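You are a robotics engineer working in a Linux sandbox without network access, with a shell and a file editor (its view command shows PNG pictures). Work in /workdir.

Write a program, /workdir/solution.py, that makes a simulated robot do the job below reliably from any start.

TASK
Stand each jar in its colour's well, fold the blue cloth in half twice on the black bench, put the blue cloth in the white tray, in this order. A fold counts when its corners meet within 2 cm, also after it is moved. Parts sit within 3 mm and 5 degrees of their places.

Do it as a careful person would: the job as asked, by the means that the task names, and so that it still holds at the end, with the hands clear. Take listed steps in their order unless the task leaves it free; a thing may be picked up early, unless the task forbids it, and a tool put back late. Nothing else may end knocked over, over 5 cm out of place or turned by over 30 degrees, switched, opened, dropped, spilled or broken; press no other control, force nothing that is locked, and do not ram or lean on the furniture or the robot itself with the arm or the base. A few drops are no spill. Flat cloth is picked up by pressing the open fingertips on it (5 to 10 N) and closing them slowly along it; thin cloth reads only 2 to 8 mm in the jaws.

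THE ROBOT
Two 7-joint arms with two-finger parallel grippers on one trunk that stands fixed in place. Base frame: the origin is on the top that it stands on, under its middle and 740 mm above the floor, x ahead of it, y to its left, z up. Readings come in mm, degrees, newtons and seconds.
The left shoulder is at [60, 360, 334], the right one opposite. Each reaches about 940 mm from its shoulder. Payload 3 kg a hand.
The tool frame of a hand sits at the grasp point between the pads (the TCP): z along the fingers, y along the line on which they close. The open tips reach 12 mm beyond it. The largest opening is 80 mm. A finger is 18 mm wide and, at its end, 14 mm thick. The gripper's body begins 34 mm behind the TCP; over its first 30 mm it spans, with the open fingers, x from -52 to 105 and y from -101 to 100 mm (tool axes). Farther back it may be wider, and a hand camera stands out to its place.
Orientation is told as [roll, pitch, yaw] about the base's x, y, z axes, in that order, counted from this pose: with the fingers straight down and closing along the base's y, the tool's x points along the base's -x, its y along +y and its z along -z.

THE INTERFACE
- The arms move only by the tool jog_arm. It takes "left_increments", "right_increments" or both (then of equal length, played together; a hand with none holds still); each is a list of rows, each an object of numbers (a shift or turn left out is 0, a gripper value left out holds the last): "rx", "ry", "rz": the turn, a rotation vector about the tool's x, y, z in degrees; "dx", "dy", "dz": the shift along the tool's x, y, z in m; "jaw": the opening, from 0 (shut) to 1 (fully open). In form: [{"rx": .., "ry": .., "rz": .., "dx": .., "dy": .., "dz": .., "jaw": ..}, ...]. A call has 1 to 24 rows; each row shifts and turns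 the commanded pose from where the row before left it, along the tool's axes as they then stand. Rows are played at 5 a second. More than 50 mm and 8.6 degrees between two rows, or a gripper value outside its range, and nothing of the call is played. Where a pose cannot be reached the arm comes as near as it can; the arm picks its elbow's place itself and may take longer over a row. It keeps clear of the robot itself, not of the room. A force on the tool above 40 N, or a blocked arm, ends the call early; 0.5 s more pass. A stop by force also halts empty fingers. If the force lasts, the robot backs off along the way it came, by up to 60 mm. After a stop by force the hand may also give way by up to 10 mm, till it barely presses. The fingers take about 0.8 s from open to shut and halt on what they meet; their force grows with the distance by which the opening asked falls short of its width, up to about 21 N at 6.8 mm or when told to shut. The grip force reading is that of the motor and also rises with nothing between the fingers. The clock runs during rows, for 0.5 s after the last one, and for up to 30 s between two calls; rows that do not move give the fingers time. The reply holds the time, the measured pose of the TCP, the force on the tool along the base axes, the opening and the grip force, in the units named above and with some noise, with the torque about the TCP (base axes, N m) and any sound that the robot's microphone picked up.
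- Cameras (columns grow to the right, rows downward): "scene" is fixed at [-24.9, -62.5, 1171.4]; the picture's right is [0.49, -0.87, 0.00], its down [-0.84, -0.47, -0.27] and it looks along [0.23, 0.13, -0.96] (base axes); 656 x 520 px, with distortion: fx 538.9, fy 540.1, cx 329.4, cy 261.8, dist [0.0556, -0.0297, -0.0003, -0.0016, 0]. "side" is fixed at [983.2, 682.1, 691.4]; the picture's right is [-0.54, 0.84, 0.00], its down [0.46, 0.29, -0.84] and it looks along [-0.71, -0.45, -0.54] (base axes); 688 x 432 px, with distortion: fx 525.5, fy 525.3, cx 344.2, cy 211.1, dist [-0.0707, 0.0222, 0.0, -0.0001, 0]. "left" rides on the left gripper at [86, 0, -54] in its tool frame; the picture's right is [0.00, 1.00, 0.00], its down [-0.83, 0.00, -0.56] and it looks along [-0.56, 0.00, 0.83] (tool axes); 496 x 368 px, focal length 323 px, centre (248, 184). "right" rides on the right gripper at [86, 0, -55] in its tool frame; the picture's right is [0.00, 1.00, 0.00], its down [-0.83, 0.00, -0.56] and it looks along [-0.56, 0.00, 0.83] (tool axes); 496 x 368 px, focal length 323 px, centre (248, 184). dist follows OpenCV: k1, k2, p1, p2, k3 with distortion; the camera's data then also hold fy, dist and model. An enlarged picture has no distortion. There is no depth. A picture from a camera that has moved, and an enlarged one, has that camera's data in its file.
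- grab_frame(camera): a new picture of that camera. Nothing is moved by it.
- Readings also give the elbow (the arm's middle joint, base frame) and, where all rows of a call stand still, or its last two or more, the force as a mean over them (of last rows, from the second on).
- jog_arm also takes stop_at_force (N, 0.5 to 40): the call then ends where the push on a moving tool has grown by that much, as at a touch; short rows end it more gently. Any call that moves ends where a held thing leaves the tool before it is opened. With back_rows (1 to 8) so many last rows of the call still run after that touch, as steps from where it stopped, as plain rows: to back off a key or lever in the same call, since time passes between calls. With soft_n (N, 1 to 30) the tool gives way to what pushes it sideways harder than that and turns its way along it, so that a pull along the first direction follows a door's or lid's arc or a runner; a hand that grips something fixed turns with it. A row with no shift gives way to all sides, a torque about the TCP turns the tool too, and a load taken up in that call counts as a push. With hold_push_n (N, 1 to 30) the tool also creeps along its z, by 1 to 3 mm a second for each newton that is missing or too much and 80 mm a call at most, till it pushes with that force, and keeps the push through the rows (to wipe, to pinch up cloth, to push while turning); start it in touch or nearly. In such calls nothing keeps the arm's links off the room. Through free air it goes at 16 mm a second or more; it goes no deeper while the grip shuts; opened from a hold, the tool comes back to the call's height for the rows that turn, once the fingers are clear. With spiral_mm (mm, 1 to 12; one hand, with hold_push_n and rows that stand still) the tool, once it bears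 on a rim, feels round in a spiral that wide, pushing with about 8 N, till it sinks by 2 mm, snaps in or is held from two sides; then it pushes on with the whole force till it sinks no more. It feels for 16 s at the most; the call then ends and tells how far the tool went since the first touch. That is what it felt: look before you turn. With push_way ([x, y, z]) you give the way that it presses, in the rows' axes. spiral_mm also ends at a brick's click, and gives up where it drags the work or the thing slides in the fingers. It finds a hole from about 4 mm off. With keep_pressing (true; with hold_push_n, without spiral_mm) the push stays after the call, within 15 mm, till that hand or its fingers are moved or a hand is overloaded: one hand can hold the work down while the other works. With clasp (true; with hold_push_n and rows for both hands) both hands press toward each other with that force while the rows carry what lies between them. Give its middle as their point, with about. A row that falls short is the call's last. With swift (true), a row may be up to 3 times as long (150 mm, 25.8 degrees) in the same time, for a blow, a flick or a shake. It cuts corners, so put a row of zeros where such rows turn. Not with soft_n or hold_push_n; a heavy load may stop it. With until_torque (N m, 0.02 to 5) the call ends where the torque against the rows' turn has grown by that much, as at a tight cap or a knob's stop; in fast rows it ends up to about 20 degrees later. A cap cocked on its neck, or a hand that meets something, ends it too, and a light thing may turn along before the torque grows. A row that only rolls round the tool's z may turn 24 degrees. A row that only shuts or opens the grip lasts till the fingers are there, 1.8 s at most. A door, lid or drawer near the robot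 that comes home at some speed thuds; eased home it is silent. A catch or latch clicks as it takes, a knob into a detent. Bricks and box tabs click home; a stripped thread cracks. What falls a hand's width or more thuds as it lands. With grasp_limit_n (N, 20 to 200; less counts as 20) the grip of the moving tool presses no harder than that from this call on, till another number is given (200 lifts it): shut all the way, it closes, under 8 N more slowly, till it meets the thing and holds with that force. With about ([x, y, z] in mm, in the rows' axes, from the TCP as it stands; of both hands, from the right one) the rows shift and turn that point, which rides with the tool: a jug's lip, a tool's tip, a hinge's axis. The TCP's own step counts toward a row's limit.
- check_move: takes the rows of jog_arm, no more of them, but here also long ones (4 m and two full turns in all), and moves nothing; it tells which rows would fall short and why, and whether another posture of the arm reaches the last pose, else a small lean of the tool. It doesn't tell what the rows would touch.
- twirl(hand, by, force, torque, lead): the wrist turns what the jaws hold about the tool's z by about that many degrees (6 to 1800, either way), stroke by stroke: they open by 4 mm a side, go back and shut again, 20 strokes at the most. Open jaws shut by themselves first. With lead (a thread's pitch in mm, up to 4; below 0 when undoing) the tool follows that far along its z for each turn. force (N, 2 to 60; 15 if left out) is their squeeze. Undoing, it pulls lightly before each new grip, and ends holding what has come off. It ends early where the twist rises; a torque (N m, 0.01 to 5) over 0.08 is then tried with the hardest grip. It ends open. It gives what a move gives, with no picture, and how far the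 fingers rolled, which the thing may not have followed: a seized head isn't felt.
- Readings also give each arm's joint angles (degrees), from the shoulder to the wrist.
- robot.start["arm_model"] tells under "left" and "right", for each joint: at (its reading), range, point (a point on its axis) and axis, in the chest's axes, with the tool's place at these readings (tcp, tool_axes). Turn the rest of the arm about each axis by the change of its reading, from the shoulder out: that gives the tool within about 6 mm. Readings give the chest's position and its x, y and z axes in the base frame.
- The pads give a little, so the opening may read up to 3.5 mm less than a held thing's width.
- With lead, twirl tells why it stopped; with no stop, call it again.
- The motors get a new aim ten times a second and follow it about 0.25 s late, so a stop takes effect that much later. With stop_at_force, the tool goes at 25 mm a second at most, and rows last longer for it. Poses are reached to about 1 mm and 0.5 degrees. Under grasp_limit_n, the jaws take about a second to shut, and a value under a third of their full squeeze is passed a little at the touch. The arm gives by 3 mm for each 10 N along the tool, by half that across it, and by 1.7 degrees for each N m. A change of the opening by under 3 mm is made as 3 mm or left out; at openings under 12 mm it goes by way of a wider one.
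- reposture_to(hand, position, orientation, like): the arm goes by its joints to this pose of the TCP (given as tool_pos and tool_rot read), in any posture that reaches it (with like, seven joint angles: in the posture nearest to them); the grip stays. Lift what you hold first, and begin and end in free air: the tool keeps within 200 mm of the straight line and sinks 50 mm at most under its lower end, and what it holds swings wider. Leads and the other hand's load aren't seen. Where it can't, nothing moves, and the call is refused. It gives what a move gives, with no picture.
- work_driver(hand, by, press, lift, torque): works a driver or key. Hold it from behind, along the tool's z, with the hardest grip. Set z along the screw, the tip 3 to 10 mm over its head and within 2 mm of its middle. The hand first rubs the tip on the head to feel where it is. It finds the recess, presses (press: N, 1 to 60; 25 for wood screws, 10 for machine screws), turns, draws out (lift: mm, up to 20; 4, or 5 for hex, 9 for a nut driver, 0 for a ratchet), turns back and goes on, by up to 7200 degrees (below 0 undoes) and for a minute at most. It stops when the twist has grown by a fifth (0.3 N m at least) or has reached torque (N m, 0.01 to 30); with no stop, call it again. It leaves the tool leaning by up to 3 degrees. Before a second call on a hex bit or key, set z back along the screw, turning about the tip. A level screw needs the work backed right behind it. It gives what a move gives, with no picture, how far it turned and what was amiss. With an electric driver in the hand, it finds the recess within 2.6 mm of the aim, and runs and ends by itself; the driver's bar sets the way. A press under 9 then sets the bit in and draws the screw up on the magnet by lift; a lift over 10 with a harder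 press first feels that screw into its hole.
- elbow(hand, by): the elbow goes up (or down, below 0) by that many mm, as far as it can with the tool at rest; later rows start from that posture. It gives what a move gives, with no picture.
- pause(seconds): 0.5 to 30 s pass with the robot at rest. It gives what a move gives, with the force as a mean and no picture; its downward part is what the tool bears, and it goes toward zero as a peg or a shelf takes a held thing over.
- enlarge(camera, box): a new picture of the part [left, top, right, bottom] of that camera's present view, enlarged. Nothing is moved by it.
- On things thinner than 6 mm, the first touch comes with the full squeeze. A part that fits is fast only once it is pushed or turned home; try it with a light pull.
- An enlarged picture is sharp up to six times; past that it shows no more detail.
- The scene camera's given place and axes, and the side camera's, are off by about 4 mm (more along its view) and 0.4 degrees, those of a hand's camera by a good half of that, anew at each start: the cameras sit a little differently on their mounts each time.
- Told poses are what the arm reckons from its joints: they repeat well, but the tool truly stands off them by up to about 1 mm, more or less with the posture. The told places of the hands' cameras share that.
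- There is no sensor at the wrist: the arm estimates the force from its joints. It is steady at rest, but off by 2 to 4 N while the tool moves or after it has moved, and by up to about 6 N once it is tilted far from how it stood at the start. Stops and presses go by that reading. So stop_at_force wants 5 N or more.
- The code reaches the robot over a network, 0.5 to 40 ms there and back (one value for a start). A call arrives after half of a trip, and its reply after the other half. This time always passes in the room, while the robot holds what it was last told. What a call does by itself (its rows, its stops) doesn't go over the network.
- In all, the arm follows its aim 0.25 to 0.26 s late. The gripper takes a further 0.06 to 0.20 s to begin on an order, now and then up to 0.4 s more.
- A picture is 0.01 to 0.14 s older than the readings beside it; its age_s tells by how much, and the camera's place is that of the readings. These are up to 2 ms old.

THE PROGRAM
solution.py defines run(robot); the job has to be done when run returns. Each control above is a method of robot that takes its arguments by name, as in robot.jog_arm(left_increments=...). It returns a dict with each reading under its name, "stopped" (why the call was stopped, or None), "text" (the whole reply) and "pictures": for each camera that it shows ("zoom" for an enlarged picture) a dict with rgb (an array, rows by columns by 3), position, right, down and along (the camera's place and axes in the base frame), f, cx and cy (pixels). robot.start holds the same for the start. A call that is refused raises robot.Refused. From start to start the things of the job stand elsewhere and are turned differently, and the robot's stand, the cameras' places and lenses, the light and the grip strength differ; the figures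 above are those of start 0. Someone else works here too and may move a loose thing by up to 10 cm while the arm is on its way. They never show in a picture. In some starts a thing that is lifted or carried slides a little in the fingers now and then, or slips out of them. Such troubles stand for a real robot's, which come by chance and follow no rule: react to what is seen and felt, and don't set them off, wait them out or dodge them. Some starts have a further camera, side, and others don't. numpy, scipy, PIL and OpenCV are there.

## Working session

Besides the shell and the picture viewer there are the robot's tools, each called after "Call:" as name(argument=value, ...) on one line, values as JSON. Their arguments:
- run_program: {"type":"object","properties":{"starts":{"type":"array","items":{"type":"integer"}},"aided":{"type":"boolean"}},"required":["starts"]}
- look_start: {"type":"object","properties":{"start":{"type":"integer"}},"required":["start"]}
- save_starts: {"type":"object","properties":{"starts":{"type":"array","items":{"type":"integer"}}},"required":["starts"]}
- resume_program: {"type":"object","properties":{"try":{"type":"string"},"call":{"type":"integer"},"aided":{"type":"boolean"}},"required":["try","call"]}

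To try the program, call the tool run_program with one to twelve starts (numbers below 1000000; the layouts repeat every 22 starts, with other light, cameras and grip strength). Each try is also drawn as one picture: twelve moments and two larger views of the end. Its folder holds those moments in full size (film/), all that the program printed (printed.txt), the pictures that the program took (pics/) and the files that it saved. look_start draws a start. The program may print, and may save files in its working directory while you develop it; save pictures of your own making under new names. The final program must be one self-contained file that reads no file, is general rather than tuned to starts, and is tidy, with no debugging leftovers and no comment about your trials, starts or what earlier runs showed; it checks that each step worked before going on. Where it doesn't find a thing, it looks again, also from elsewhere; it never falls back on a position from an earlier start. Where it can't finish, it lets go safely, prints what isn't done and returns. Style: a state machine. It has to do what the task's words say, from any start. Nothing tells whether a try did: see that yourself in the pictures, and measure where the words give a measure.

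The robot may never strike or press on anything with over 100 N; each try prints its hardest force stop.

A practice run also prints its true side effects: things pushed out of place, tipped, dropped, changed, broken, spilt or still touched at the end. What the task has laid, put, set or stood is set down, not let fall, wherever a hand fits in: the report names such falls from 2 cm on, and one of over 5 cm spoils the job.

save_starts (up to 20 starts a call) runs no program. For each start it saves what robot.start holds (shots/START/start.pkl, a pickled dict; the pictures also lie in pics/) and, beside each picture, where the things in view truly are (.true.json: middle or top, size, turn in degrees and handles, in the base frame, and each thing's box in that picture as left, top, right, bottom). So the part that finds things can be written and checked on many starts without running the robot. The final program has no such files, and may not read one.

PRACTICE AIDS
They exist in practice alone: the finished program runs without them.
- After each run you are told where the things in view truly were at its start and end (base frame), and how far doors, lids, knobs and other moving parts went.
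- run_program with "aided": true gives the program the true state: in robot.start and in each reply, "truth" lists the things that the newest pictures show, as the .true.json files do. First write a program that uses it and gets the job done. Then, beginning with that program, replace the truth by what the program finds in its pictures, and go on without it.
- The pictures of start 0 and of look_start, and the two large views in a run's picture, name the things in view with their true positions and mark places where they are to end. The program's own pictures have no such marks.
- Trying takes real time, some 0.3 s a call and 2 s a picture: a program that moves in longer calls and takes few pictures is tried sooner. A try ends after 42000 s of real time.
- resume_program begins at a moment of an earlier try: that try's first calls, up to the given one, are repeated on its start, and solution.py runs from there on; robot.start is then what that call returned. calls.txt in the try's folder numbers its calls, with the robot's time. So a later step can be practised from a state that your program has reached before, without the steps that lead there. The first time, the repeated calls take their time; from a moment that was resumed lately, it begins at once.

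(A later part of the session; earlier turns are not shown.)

View /workdir/view/scenes0.png

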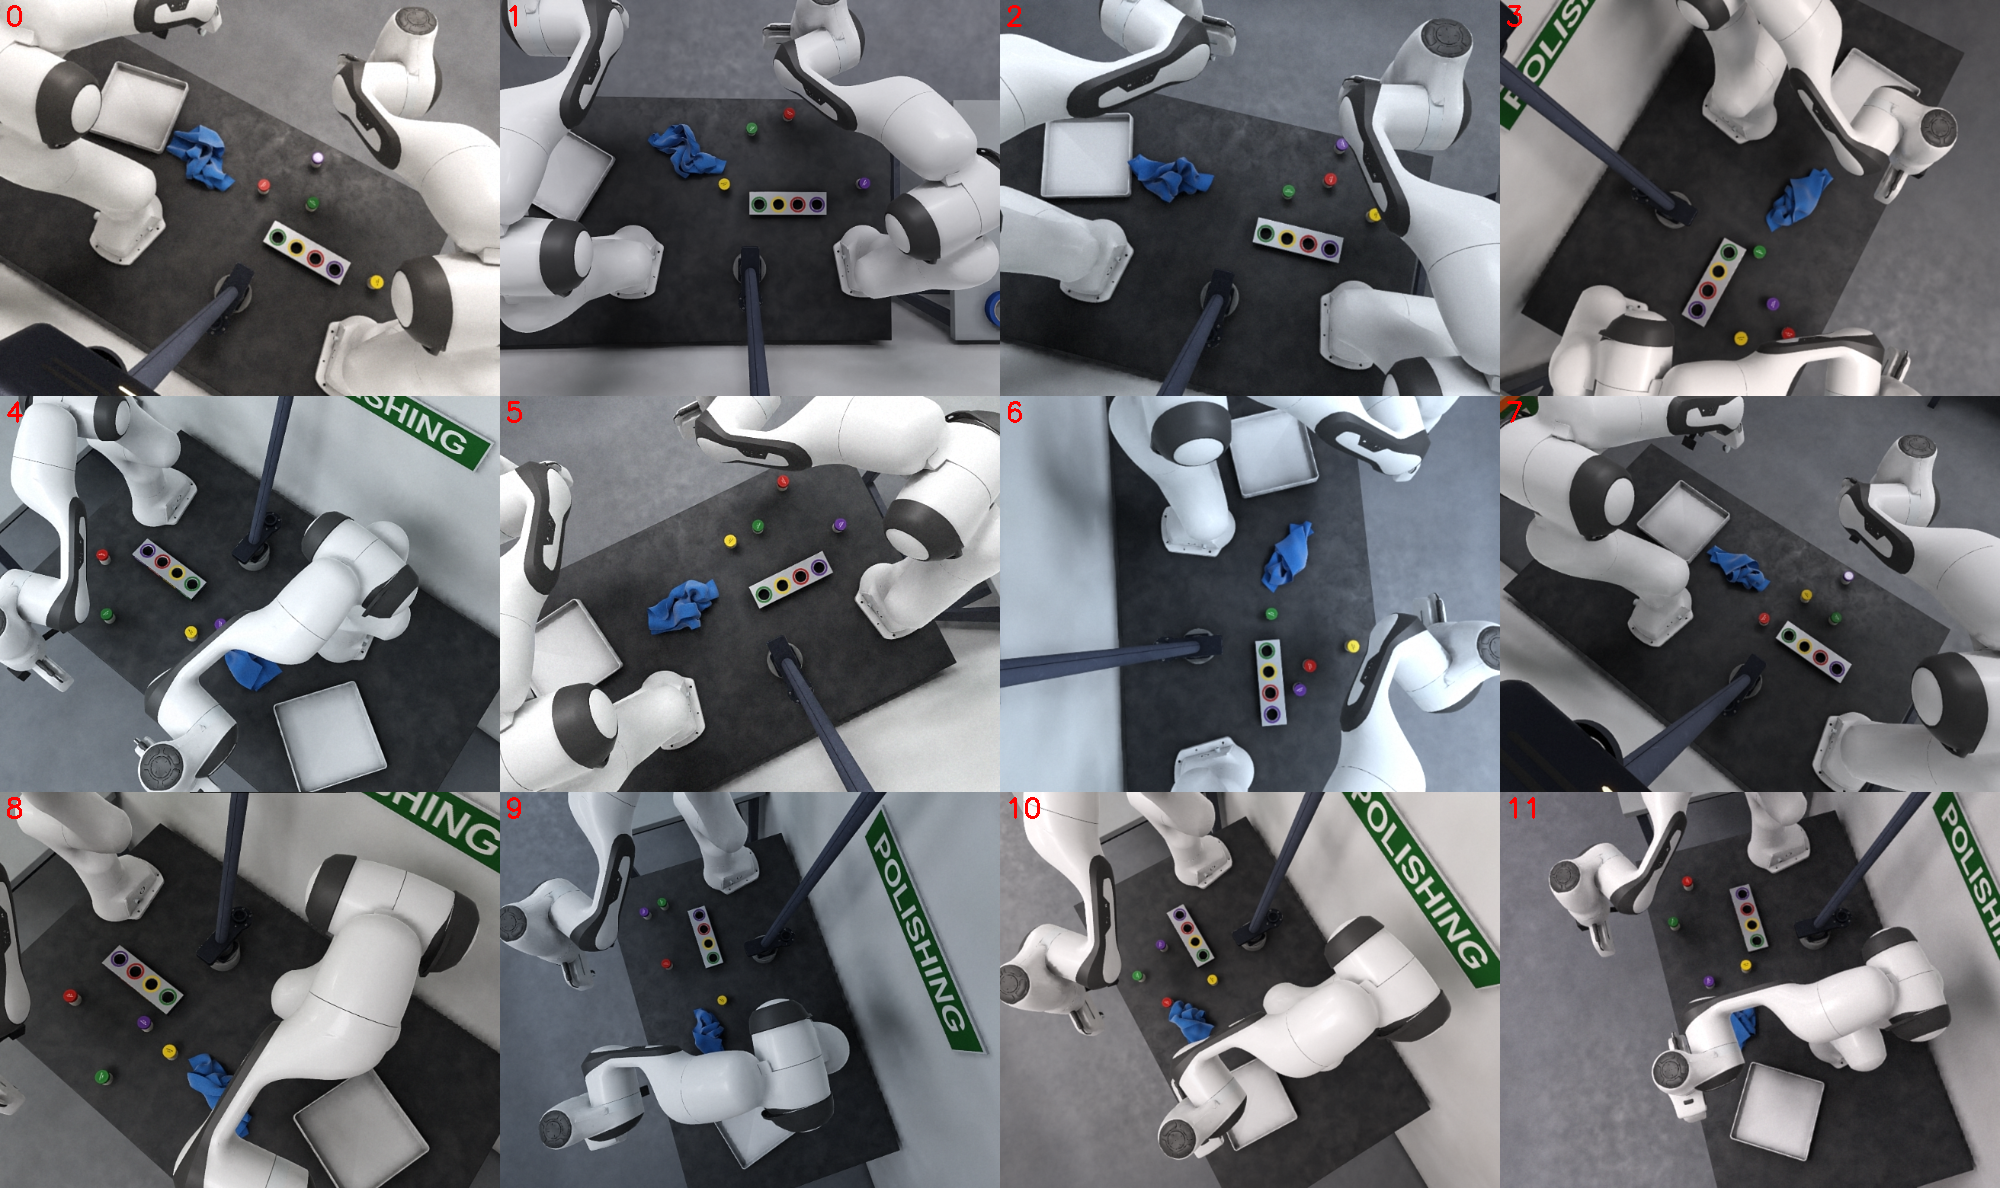

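View /workdir/view/scenes1.png

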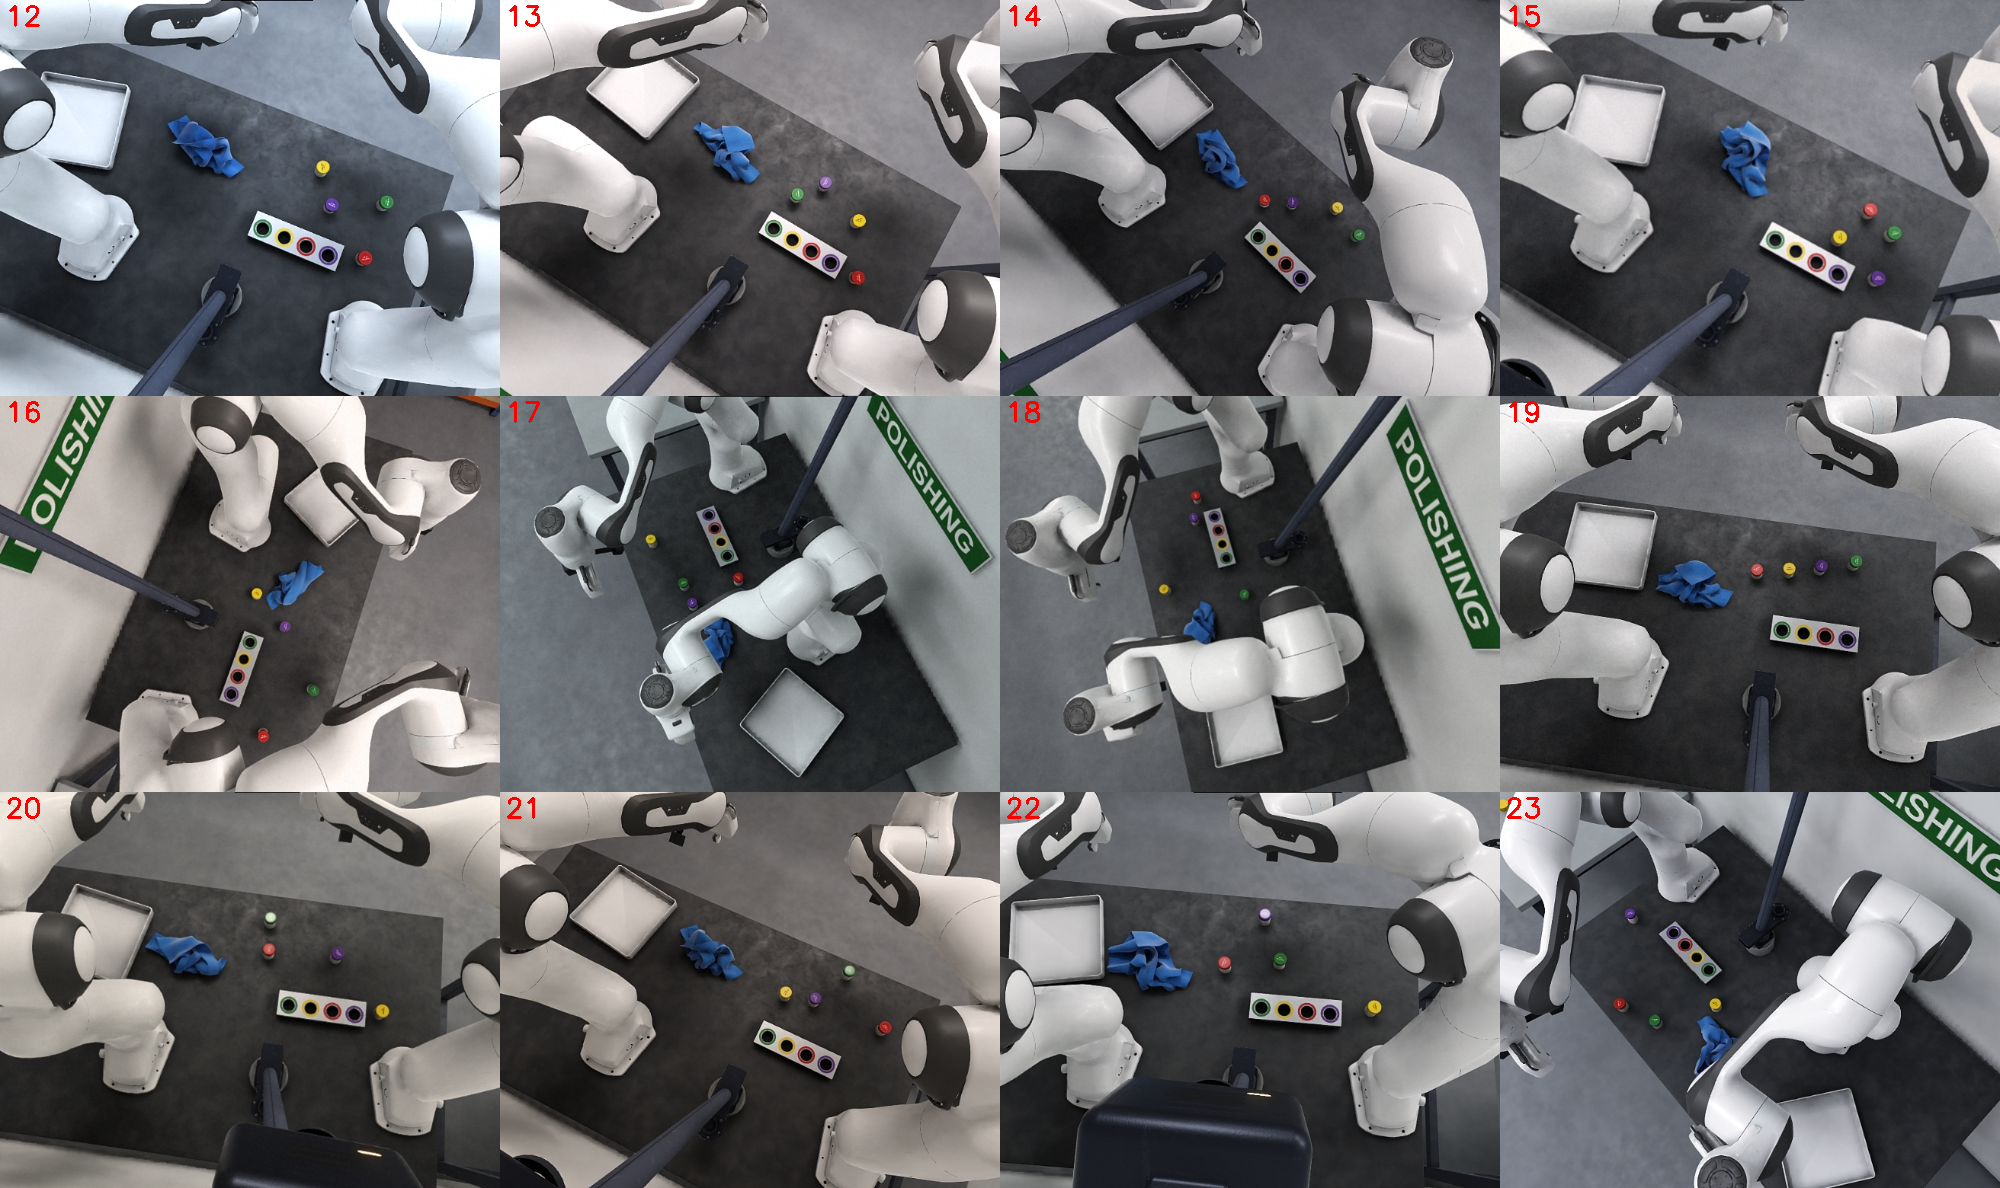

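```bash
cd /workdir; cat > dev/base.py <<'EOF'
import math, time
import numpy as np, cv2
from scipy.spatial.transform import Rotation as Rot, Slerp
DOWN = np.diag([-1.0, 1.0, -1.0])
def rpy(r=0,p=0,y=0):
    return Rot.from_euler('xyz',[r,p,y],degrees=True).as_matrix()@DOWN
class Bot:
    def __init__(s, robot):
        s.r=robot; s.last=robot.start; s.cmd={}
        for h in ('left','right'): s.sync(h)
    def pose(s,h):
        return np.array(s.last[h+'_tool_pos'],float), rpy(*s.last[h+'_tool_rot'])
    def sync(s,h): s.cmd[h]=s.pose(h)
    def rows(s,p0,R0,p1,R1,n):
        out=[];sl=Slerp([0,1],Rot.from_matrix([R0,R1]));p,R=p0,R0
        for i in range(1,n+1):
            q=p0+(p1-p0)*i/n;Q=sl(i/n).as_matrix()
            d=R.T@(q-p)/1000; w=Rot.from_matrix(R.T@Q).as_rotvec(degrees=True)
            out.append(dict(dx=d[0],dy=d[1],dz=d[2],rx=w[0],ry=w[1],rz=w[2]));p,R=q,Q
        return [{k:float(v) for k,v in r.items()} for r in out]
    def move(s,step=40,turn=8,**kw):
        tg={h:kw.pop(h) for h in ('left','right') if h in kw}
        jaw=kw.pop('jaw',None)
        n=1
        for h,(p,R) in list(tg.items()):
            p0,R0=s.cmd[h]; R=R0 if R is None else R; p=np.array(p,float); tg[h]=(p,R)
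            n=max(n,math.ceil(np.linalg.norm(p-p0)/step),math.ceil(np.degrees(Rot.from_matrix(R0.T@R).magnitude())/turn))
        rows={h:s.rows(*s.cmd[h],*tg[h],n) for h in tg}
        if jaw is not None:
            for h in rows: rows[h][0]['jaw']=jaw
        for i in range(0,n,24):
            t=time.time()
            s.last=s.r.jog_arm(**{h+'_increments':rows[h][i:i+24] for h in rows},**kw)
            s.dt=time.time()-t
            if s.last['stopped']:
                for h in tg: s.sync(h)
                return s.last
        for h in tg: s.cmd[h]=tg[h]
        return s.last
    def jaw(s,h,mm,n=1,**kw):
        s.last=s.r.jog_arm(**{h+'_increments':[{'jaw':mm/80}]+[{}]*(n-1)},**kw); return s.last
    def truth(s,name):
        for t in s.last.get('truth',[]):
            if name in t['name']: return t
EOF
cat > solution.py <<'EOF'
import sys,os,time
sys.path.insert(0,'/workdir/dev')
from base import *
def run(robot):
    print(os.getcwd(), robot.start.keys(), robot.start.get('truth'))
    b=Bot(robot)
    r=b.move(left=([380,280,220],rpy(0,30,0)),right=([420,-150,220],rpy(0,30,0)))
    print(b.dt, r.keys(), r['pictures'].keys()); print(r['text']); print(r.get('truth'))
    for c in ('left','right','scene'):
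        t=time.time(); r=robot.grab_frame(camera=c); print(time.time()-t, r.keys(), r['text'])
    t=time.time(); r=robot.enlarge(camera='scene',box=[200,150,330,270]); print(time.time()-t, r['text'], {k:(v if k!='rgb' else v.shape) for k,v in r['pictures']['zoom'].items()})
    t=time.time(); r=robot.enlarge(camera='left',box=[124,92,372,276]); print(time.time()-t, r['text'], {k:(v if k!='rgb' else v.shape) for k,v in r['pictures']['zoom'].items()})
    r=b.move(right=([290,-120,130],rpy(0,30,0)))
    print(r['text'])
    r=robot.grab_frame(camera='right')
    r=robot.check_move(right_increments=[{'dx':0.5}]); print(r['text'], r.keys())
EOF
```

```text
(no output)
```

Call:
run_program(starts=[0], aided=true)

```text
start 0: the program ran to its end; ended at 4 s after 9 calls; force stops 0; side effects: none; picture: runs/003_start0/film.png
truly, at the start (base frame, mm): rough paste jar middle [458.0, -19.0, 22.0], turned 77.0 degrees; coarse paste jar middle [306.0, 77.0, 22.0], turned -15.0 degrees; medium paste jar middle [220.0, -320.0, 22.0], turned -169.0 degrees; fine paste jar middle [330.0, -69.0, 22.0], turned 76.0 degrees; blue cloth middle [294.0, 280.0, 19.0], its own corners [[286.0, 163.0, 1.0], [239.0, 288.0, 1.0], [284.0, 389.0, 1.0], [322.0, 305.0, 61.0]], 26% lying open; black bench top [150.0, 200.0, 0.0], turned 90.0 degrees; tray top [339.0, 538.0, 4.0], turned 101.0 degrees; white tray middle [339.0, 538.0, 15.0], turned 101.0 degrees; paste holder middle [200.0, -120.0, 12.0], turned 90.0 degrees
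truly, at the end (base frame, mm): rough paste jar middle [458.0, -19.0, 22.0], turned 77.0 degrees; coarse paste jar middle [306.0, 77.0, 22.0], turned -15.0 degrees; medium paste jar middle [220.0, -320.0, 22.0], turned -169.0 degrees; fine paste jar middle [330.0, -69.0, 22.0], turned 76.0 degrees; blue cloth middle [294.0, 280.0, 19.0], its own corners [[286.0, 163.0, 1.0], [239.0, 288.0, 1.0], [284.0, 389.0, 1.0], [322.0, 305.0, 61.0]], 26% lying open; black bench top [150.0, 200.0, 0.0], turned 90.0 degrees; tray top [339.0, 538.0, 4.0], turned 101.0 degrees; paste holder middle [200.0, -120.0, 12.0], turned 90.0 degrees; white tray middle [339.0, 538.0, 15.0], turned 101.0 degrees
8.0, 1.0], [284.0, 389.0, 1.0], [322.0, 305.0, 61.0]], 'lies_open': 0.26}, {'name': 'black bench', 'top': [150.0, 200.0, 0.0], 'size': [1290.0, 750.0], 'yaw': 90.0}, {'name': 'tray', 'top': [339.0, 538.0, 4.0], 'size': [234.0, 234.0], 'yaw': 101.0}, {'name': 'paste holder', 'centre': [200.0, -120.0, 12.0], 'size': [240.0, 70.0, 24.0], 'yaw': 90.0, 'tilt': 0, 'foot_top_z': [0.0, 24.0]}, {'name': 'white tray', 'centre': [339.0, 538.0, 15.0], 'size': [240.0, 240.0, 30.0], 'yaw': 101.0, 'tilt': 0, 'foot_top_z': [0.0, 30.0]}]
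0.6718540191650391 dict_keys(['stopped', 'text', 'taken', 'truth', 'pictures']) taken
0.5103344917297363 dict_keys(['stopped', 'text', 'taken', 'truth', 'pictures']) taken
1.0371184349060059 dict_keys(['stopped', 'text', 'taken', 'truth', 'pictures']) taken
0.936424732208252 4.36 times; it has an f, cx and cy of its own {'position': array([ -24.9,  -62.5, 1171.4]), 'right': array([ 0.4917, -0.8708,  0.    ]), 'down': array([-0.8396, -0.4741, -0.2653]), 'along': array([ 0.231 ,  0.1305, -0.9642]), 'f': 2349.2, 'cx': 607.3, 'cy': 485.1, 'age_s': 0.1, 'rgb': (521, 656, 3)}
0.4531576633453369 2.00 times; it has an f, cx and cy of its own {'position': array([332.4, 279.4, 311.1]), 'right': array([-0.    ,  1.    ,  0.0033]), 'down': array([ 9.971e-01, -2.000e-04,  7.550e-02]), 'along': array([ 0.0755,  0.0033, -0.9971]), 'f': 645.1, 'cx': 248.0, 'cy': 184.0, 'age_s': 0.025, 'rgb': (368, 496, 3)}
clock: 3.6
left_tool_pos: [380.0, 280.3, 219.9]
left_tool_rot: [0.2, 29.9, 0.2]
left_wrist_force: [0.7, 0.7, 0.9]
left_ft_torque: [-0.1, -0.05, 0.02]
left_opening: 79.9
left_gripper_force: 0.1
left_joint angles: [-1.5, -10.2, 12.5, 145.5, 7.4, 74.1, 6.4]
left_elbow: [83.9, 343.2, 658.9]
right_tool_pos: [289.4, -119.9, 129.6]
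right_tool_rot: [0.0, 29.8, 0.0]
right_wrist_force: [0.1, -1.6, 0.5]
right_ft_torque: [0.11, 0.19, -0.18]
right_opening: 79.9
right_gripper_force: 0.0
right_joint angles: [55.2, -0.3, -16.6, 152.3, 22.3, 54.3, 21.2]
right_elbow: [123.9, -310.0, 650.2]
right joints allow a turn about the tool's z of: [90.0, -230.0]
chest position: [-0.0, -0.1, 334.0]
chest axes: [[1.0, 0.0, 0.0], [0.0, 1.0, 0.0], [0.0, 0.0, 1.0]]
right hand would fall short: row 1 (row 1: the arm would meet the robot's body; short by 70.0 mm and 0.0 degrees; no clear posture reaches the last pose from here; it does with the tool turned by [9.0, 11.0, -5.0] degrees about the base axes) dict_keys(['stopped', 'text', 'right hand would fall short', 'truth', 'pictures'])
```

```bash
cd /workdir; ls -R runs/003_start0 | head -60; cut -c1-600 runs/003_start0/printed.txt | head -40; cat runs/003_start0/calls.txt | cut -c1-300
```

```text
runs/003_start0:
calls.txt
film
film.png
pics
printed.txt
solution.py

runs/003_start0/film:
00_0s.png
01_0s.png
02_0s.png
03_2s.png
04_2s.png
05_2s.png
06_2s.png
07_2s.png
08_2s.png
09_4s.png
10_4s.png
11_4s.png

runs/003_start0/pics:
000_left.json
000_left.png
000_right.json
000_right.png
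000_scene.json
000_scene.png
000_side.json
000_side.png
002_left.json
002_left.png
003_right.json
003_right.png
004_scene.json
004_scene.png
005_zoom.json
005_zoom.png
006_zoom.json
006_zoom.png
008_right.json
008_right.png
/workdir/runs/003_start0 dict_keys(['stopped', 'text', 'clock', 'left_tool_pos', 'left_tool_rot', 'left_wrist_force', 'left_ft_torque', 'left_opening', 'left_gripper_force', 'left_joint angles', 'left_elbow', 'right_tool_pos', 'right_tool_rot', 'right_wrist_force', 'right_ft_torque', 'right_opening', 'right_gripper_force', 'right_joint angles', 'right_elbow', 'chest position', 'chest axes', 'truth', 'pictures', 'arm_model']) [{'name': 'rough paste jar', 'centre': [458.0, -19.0, 22.0], 'size': [34.0, 34.0, 44.0], 'yaw': 77.0, 'tilt': 0, 'foot_top_z': [0.0, 44.0]}, {'name': 'coarse paste jar', '
3.5759360790252686 dict_keys(['stopped', 'text', 'clock', 'left_tool_pos', 'left_tool_rot', 'left_wrist_force', 'left_ft_torque', 'left_opening', 'left_gripper_force', 'left_joint angles', 'left_elbow', 'right_tool_pos', 'right_tool_rot', 'right_wrist_force', 'right_ft_torque', 'right_opening', 'right_gripper_force', 'right_joint angles', 'right_elbow', "left joints allow a turn about the tool's z of", "right joints allow a turn about the tool's z of", 'chest position', 'chest axes', 'truth', 'pictures']) dict_keys([])
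clock: 1.9
left_tool_pos: [379.7, 279.8, 219.8]
left_tool_rot: [0.3, 29.9, 0.1]
left_wrist_force: [0.8, 1.0, 1.0]
left_ft_torque: [-0.13, -0.03, 0.05]
left_opening: 79.9
left_gripper_force: 0.1
left_joint angles: [-1.4, -10.2, 12.6, 145.6, 7.4, 74.1, 6.5]
left_elbow: [83.9, 343.2, 658.9]
right_tool_pos: [420.0, -149.6, 220.5]
right_tool_rot: [0.1, 29.9, 0.0]
right_wrist_force: [-1.5, -1.6, -0.2]
right_ft_torque: [0.13, 0.02, -0.09]
right_opening: 79.9
right_gripper_force: 0.1
right_joint angles: [49.7, 2.7, -24.9, 131.0, 13.7, 74.6, 17.7]
right_elbow: [144.1, -314.0, 646.0]
left joints allow a turn about the tool's z of: [220.0, -110.0]
right joints allow a turn about the tool's z of: [100.0, -220.0]
chest position: [-0.0, -0.1, 334.0]
chest axes: [[1.0, -0.0001, 0.0], [0.0001, 1.0, 0.0], [0.0, 0.0, 1.0]]
[{'name': 'rough paste jar', 'centre': [458.0, -19.0, 22.0], 'size': [34.0, 34.0, 44.0], 'yaw': 77.0, 'tilt': 0, 'foot_top_z': [0.0, 44.0]}, {'name': 'coarse paste jar', 'centre': [306.0, 77.0, 22.0], 'size': [34.0, 34.0, 44.0], 'yaw': -15.0, 'tilt': 0, 'foot_top_z': [0.0, 44.0]}, {'name': 'medium paste jar', 'centre': [220.0, -320.0, 22.0], 'size': [34.0, 34.0, 44.0], 'yaw': -169.0, 'tilt': 0, 'foot_top_z': [0.0, 44.0]}, {'name': 'fine paste jar', 'centre': [330.0, -69.0, 22.0], 'size': [34.0, 34.0, 44.0], 'yaw': 76.0, 'tilt': 0, 'foot_top_z': [0.0, 44.0]}, {'name': 'blue cloth', 'centre': [2
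0.6718540191650391 dict_keys(['stopped', 'text', 'taken', 'truth', 'pictures']) taken
0.5103344917297363 dict_keys(['stopped', 'text', 'taken', 'truth', 'pictures']) taken
1.0371184349060059 dict_keys(['stopped', 'text', 'taken', 'truth', 'pictures']) taken
0.936424732208252 4.36 times; it has an f, cx and cy of its own {'position': array([ -24.9,  -62.5, 1171.4]), 'right': array([ 0.4917, -0.8708,  0.    ]), 'down': array([-0.8396, -0.4741, -0.2653]), 'along': array([ 0.231 ,  0.1305, -0.9642]), 'f': 2349.2, 'cx': 607.3, 'cy': 485.1, 'age_s': 0.1, 'rgb': (521, 656, 3)}
0.4531576633453369 2.00 times; it has an f, cx and cy of its own {'position': array([332.4, 279.4, 311.1]), 'right': array([-0.    ,  1.    ,  0.0033]), 'down': array([ 9.971e-01, -2.000e-04,  7.550e-02]), 'along': array([ 0.0755,  0.0033, -0.9971]), 'f': 645.1, 'cx': 248.0, 'cy': 184.0, 'age_s': 0.025, 'rgb': (368, 496, 3)}
clock: 3.6
left_tool_pos: [380.0, 280.3, 219.9]
left_tool_rot: [0.2, 29.9, 0.2]
left_wrist_force: [0.7, 0.7, 0.9]
left_ft_torque: [-0.1, -0.05, 0.02]
left_opening: 79.9
left_gripper_force: 0.1
left_joint angles: [-1.5, -10.2, 12.5, 145.5, 7.4, 74.1, 6.4]
left_elbow: [83.9, 343.2, 658.9]
right_tool_pos: [289.4, -119.9, 129.6]
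right_tool_rot: [0.0, 29.8, 0.0]
1 1.9 s jog_arm
2 1.9 s grab_frame
3 2.0 s grab_frame
4 2.0 s grab_frame
5 2.0 s enlarge
6 2.0 s enlarge
7 3.6 s jog_arm
8 3.6 s grab_frame
9 3.6 s check_move
```

View /workdir/runs/003_start0/film.png

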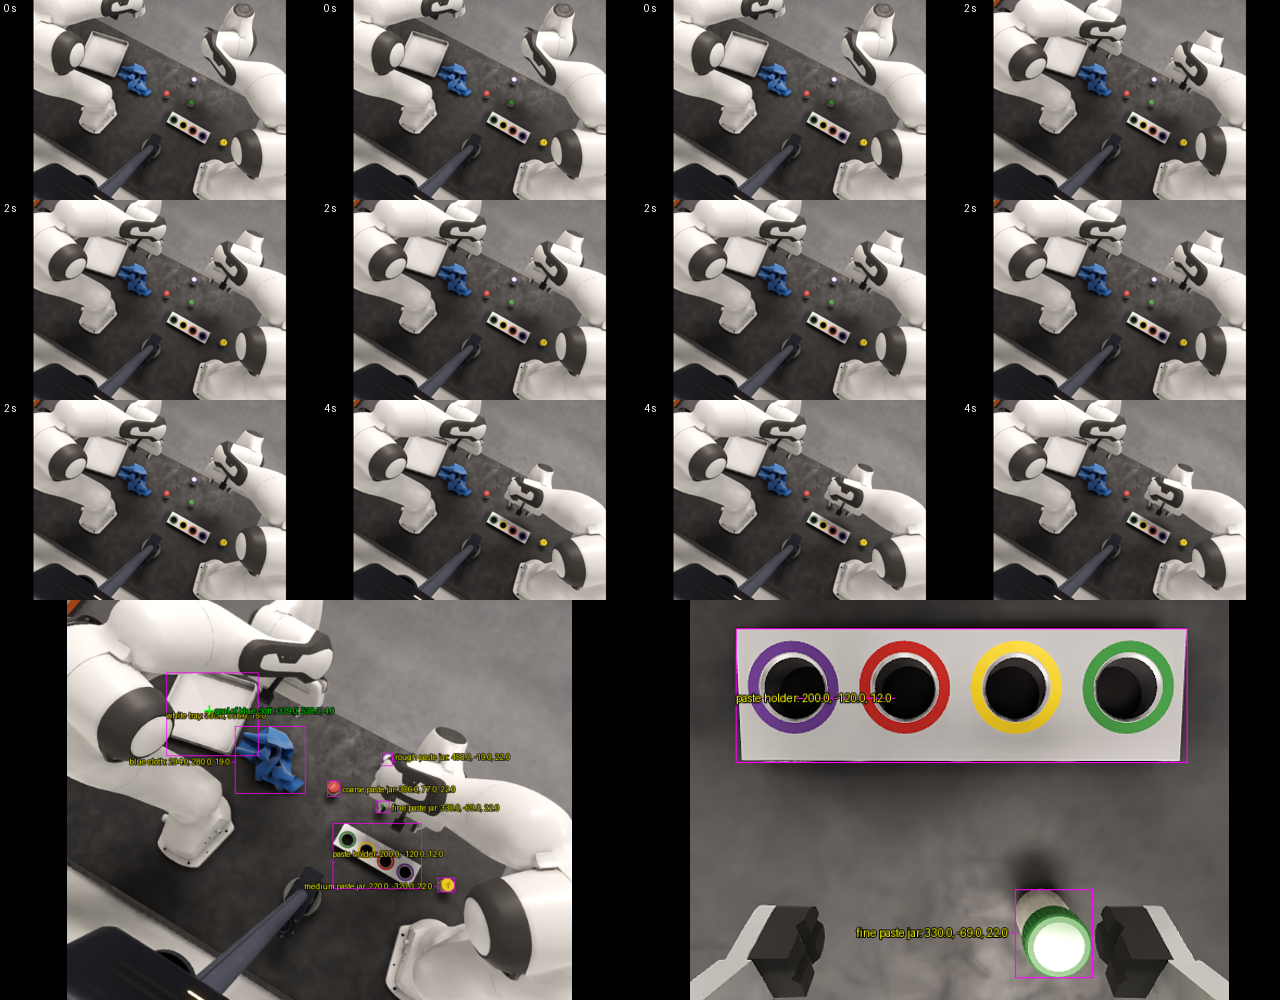

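```bash
cd /workdir; cat > dev/mont.py <<'EOF'
import sys,cv2,numpy as np,os
def mont(files,out,cols=3,w=None):
    ims=[cv2.imread(f) if isinstance(f,str) else f for f in files]
    w=w or max(i.shape[1] for i in ims)
    ims2=[]
    for f,i in zip(files,ims):
        i=cv2.resize(i,(w,int(i.shape[0]*w/i.shape[1])),interpolation=cv2.INTER_AREA if i.shape[1]>w else cv2.INTER_CUBIC)
        if isinstance(f,str): cv2.putText(i,os.path.basename(f)[:-4],(4,16),0,0.5,(0,255,255),1)
        ims2.append(i)
    h=max(i.shape[0] for i in ims2)
    ims2=[np.pad(i,((0,h-i.shape[0]),(0,0),(0,0))) for i in ims2]
    while len(ims2)%cols: ims2.append(np.zeros_like(ims2[0]))
    cv2.imwrite(out,np.vstack([np.hstack(ims2[k:k+cols]) for k in range(0,len(ims2),cols)]))
if __name__=='__main__':
    mont(sys.argv[3:],'/workdir/view/m.png',int(sys.argv[1]),int(sys.argv[2]))
EOF
cd runs/003_start0/pics; python3 /workdir/dev/mont.py 2 656 002_left.png 003_right.png 005_zoom.png 006_zoom.png
```

```text
(no output)
```

View /workdir/view/m.png

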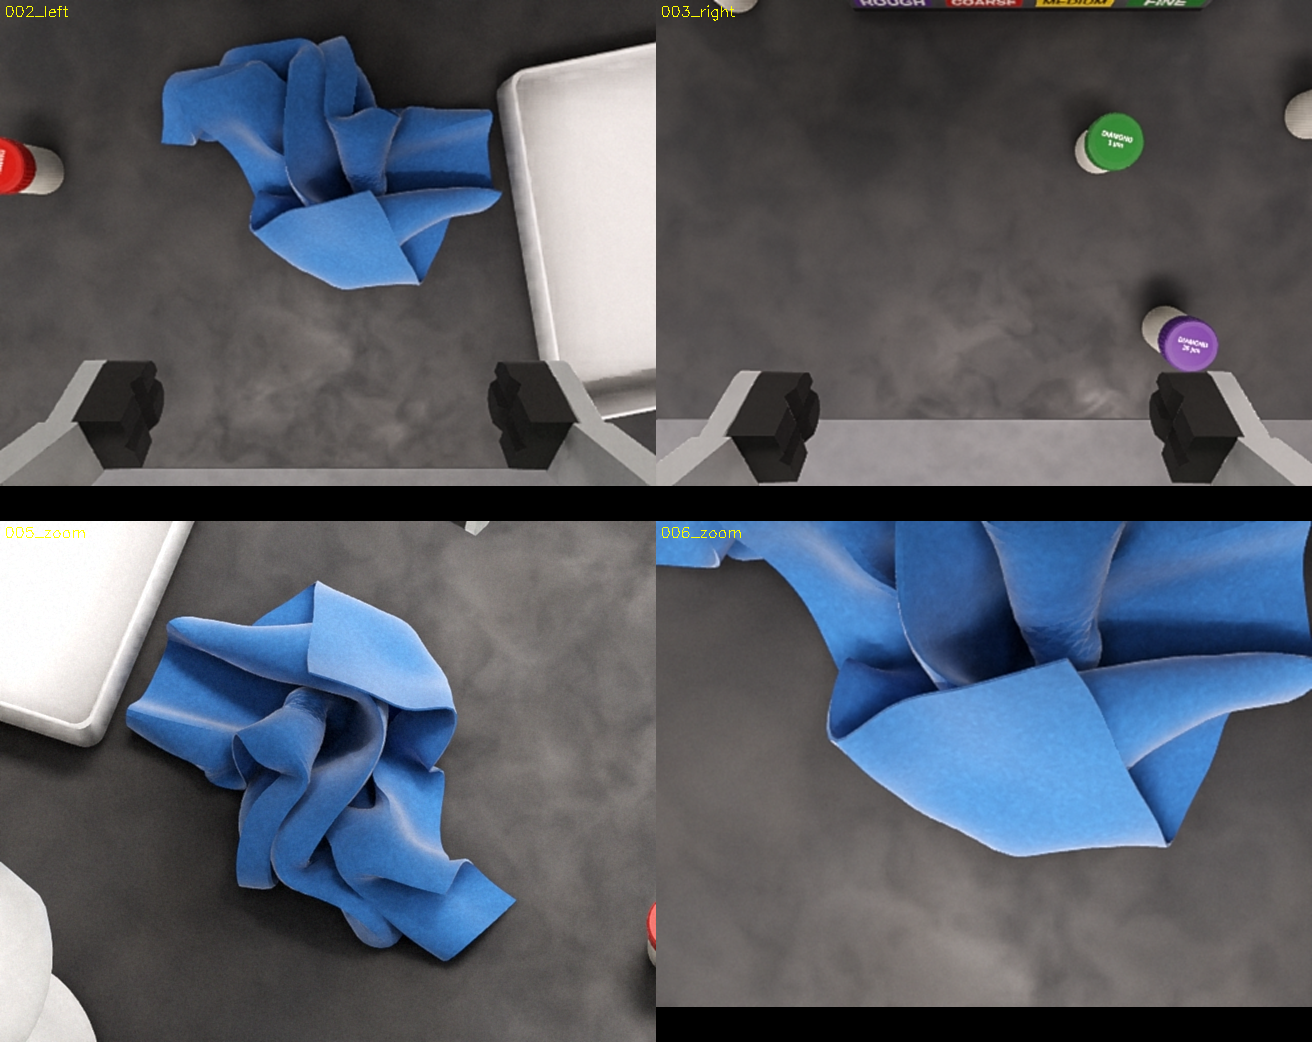

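```bash
cd /workdir; cat >> dev/base.py <<'EOF'
    def info(s,tag=''):
        L=s.last
        print(tag,'t',L.get('clock'),'dt %.1f'%getattr(s,'dt',0),L['stopped'],*[f"{h[0]} {L[h+'_tool_pos']} {L[h+'_tool_rot']} F{L[h+'_wrist_force']} o{L[h+'_opening']} g{L[h+'_gripper_force']}" for h in ('left','right')])
    def cloth(s,cam='scene'):
        r=s.r.grab_frame(camera=cam)
        for t in r.get('truth',[]):
            if 'cloth' in t['name']:
                print('   cloth',{k:v for k,v in t.items() if k not in('name','box')}); return t
    def pinch(s,h,w=40,push=7,n=8):
        rows=[{}]*3+[{'jaw':max(0,w*(1-(i+1)/n))/80} for i in range(n)]+[{}]*2
        t=time.time()
        s.last=s.r.jog_arm(**{h+'_increments':rows},hold_push_n=push); s.dt=time.time()-t
        s.sync(h); s.info('pinch')
        return s.last
EOF
cat > solution.py <<'EOF'
import sys,os,time
sys.path.insert(0,'/workdir/dev')
from base import *
def run(robot):
    b=Bot(robot)
    b.move(left=([420,200,220],rpy(0,30,0)),right=([500,-200,300],rpy(0,0,0)))
    c=b.cloth('left')
    p=np.array(c['own_corners'][0]); m=np.array(c['centre']); d=(m-p)[:2]; d/=np.linalg.norm(d)
    g=p[:2]+d*18
    yaw=np.degrees(np.arctan2(d[1],d[0]))-90
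    b.move(left=([*g,100],rpy(0,0,yaw)),jaw=0.5); b.info('hover')
    robot.grab_frame(camera='left')
    b.move(left=([*g,16],None)); b.info('down')
    robot.grab_frame(camera='left')
    r=b.pinch('left'); print(r['text'])
    b.cloth('left')
    b.move(left=([*g,100],None),step=20); b.info('lift')
    b.cloth('left')
    b.move(left=([400,150,520],rpy()),right=([400,-250,250],rpy(56,0,0)@Rot.from_euler('z',90,degrees=True).as_matrix()),step=25); b.info('lift')
    robot.pause(seconds=2)
    b.cloth('left');b.cloth('right');b.cloth('scene');b.cloth('side')
    for k in range(3):
        b.move(left=([400,150,520],rpy(0,0,-45*(k+1)+0))); b.info('turn')
        b.cloth('right')
EOF
```

```text
(no output)
```

Call:
run_program(starts=[12], aided=true)

```text
start 12: the program ran to its end; ended at 22 s after 22 calls; force stops 0; side effects: none; picture: runs/004_start12/film.png
truly, at the start (base frame, mm): rough paste jar middle [319.0, -172.0, 22.0], turned 83.0 degrees; coarse paste jar middle [223.0, -295.0, 22.0], turned 121.0 degrees; medium paste jar middle [404.0, -115.0, 22.0], turned 28.0 degrees; fine paste jar middle [378.0, -299.0, 22.0], turned -171.0 degrees; blue cloth middle [339.0, 203.0, 27.0], its own corners [[337.0, 80.0, 1.0], [324.0, 217.0, 1.0], [396.0, 297.0, 1.0], [315.0, 281.0, 40.0]], 18% lying open; black bench top [150.0, 200.0, 0.0], turned 90.0 degrees; tray top [280.0, 550.0, 4.0], turned 103.0 degrees
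truly, at the end (base frame, mm): rough paste jar middle [319.0, -172.0, 22.0], turned 83.0 degrees; coarse paste jar middle [223.0, -295.0, 22.0], turned 121.0 degrees; medium paste jar middle [404.0, -115.0, 22.0], turned 28.0 degrees; fine paste jar middle [378.0, -299.0, 22.0], turned -171.0 degrees; blue cloth middle [338.0, 188.0, 19.0], its own corners [[312.0, 44.0, 5.0], [320.0, 196.0, 1.0], [392.0, 303.0, 1.0], [321.0, 267.0, 37.0]], 21% lying open; black bench top [150.0, 200.0, 0.0], turned 90.0 degrees; tray top [280.0, 550.0, 4.0], turned 103.0 degrees; paste holder middle [200.0, -120.0, 12.0], turned 90.0 degrees
g27.3 r [400.4, -250.2, 249.9] [0.0, 56.2, -89.9] F[-0.5, -0.8, 1.0] o79.9 g0.0
   cloth {'centre': [338.0, 188.0, 19.0], 'corners': [[410.0, 297.0, 2.0], [359.0, 323.0, 7.0], [287.0, 71.0, 17.0], [312.0, 44.0, 5.0]], 'top_z': 57.0, 'own_corners': [[312.0, 44.0, 5.0], [320.0, 196.0, 1.0], [392.0, 303.0, 1.0], [321.0, 267.0, 37.0]], 'lies_open': 0.21}
   cloth {'centre': [338.0, 188.0, 19.0], 'corners': [[410.0, 297.0, 2.0], [359.0, 323.0, 7.0], [287.0, 71.0, 17.0], [312.0, 44.0, 5.0]], 'top_z': 57.0, 'own_corners': [[312.0, 44.0, 5.0], [320.0, 196.0, 1.0], [392.0, 303.0, 1.0], [321.0, 267.0, 37.0]], 'lies_open': 0.21}
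   cloth {'centre': [338.0, 188.0, 19.0], 'corners': [[410.0, 297.0, 2.0], [359.0, 323.0, 7.0], [287.0, 71.0, 17.0], [312.0, 44.0, 5.0]], 'top_z': 57.0, 'own_corners': [[312.0, 44.0, 5.0], [320.0, 196.0, 1.0], [392.0, 303.0, 1.0], [321.0, 267.0, 37.0]], 'lies_open': 0.21}
   cloth {'centre': [338.0, 188.0, 19.0], 'corners': [[410.0, 297.0, 2.0], [359.0, 323.0, 7.0], [287.0, 71.0, 17.0], [312.0, 44.0, 5.0]], 'top_z': 57.0, 'own_corners': [[312.0, 44.0, 5.0], [320.0, 196.0, 1.0], [392.0, 303.0, 1.0], [321.0, 267.0, 37.0]], 'lies_open': 0.21}
turn t 18.1 dt 4.4 None l [400.6, 150.0, 517.0] [-0.1, 0.3, -45.1] F[0.6, 0.5, 1.4] o0.0 g28.2 r [400.5, -250.0, 250.2] [0.0, 56.2, -90.0] F[-0.7, -0.8, 0.7] o79.9 g0.1
   cloth {'centre': [338.0, 188.0, 19.0], 'corners': [[410.0, 297.0, 2.0], [359.0, 323.0, 7.0], [287.0, 71.0, 17.0], [312.0, 44.0, 5.0]], 'top_z': 57.0, 'own_corners': [[312.0, 44.0, 5.0], [320.0, 196.0, 1.0], [392.0, 303.0, 1.0], [321.0, 267.0, 37.0]], 'lies_open': 0.21}
turn t 19.8 dt 4.0 None l [400.6, 149.4, 517.6] [-0.2, 0.1, -89.9] F[-1.3, 0.0, 1.0] o0.0 g27.7 r [400.5, -250.0, 250.2] [0.0, 56.2, -90.0] F[-0.7, -0.6, 0.6] o79.9 g0.1
   cloth {'centre': [338.0, 188.0, 19.0], 'corners': [[410.0, 297.0, 2.0], [359.0, 323.0, 7.0], [287.0, 71.0, 17.0], [312.0, 44.0, 5.0]], 'top_z': 57.0, 'own_corners': [[312.0, 44.0, 5.0], [320.0, 196.0, 1.0], [392.0, 303.0, 1.0], [321.0, 267.0, 37.0]], 'lies_open': 0.21}
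turn t 21.6 dt 4.3 None l [400.4, 149.1, 517.2] [-0.3, 0.1, -135.0] F[0.0, 2.0, 1.7] o0.0 g27.3 r [400.5, -250.0, 250.2] [0.0, 56.2, -90.0] F[-0.7, -0.8, 0.6] o79.9 g0.1
   cloth {'centre': [338.0, 188.0, 19.0], 'corners': [[410.0, 297.0, 2.0], [359.0, 323.0, 7.0], [287.0, 71.0, 17.0], [312.0, 44.0, 5.0]], 'top_z': 57.0, 'own_corners': [[312.0, 44.0, 5.0], [320.0, 196.0, 1.0], [392.0, 303.0, 1.0], [321.0, 267.0, 37.0]], 'lies_open': 0.21}
```

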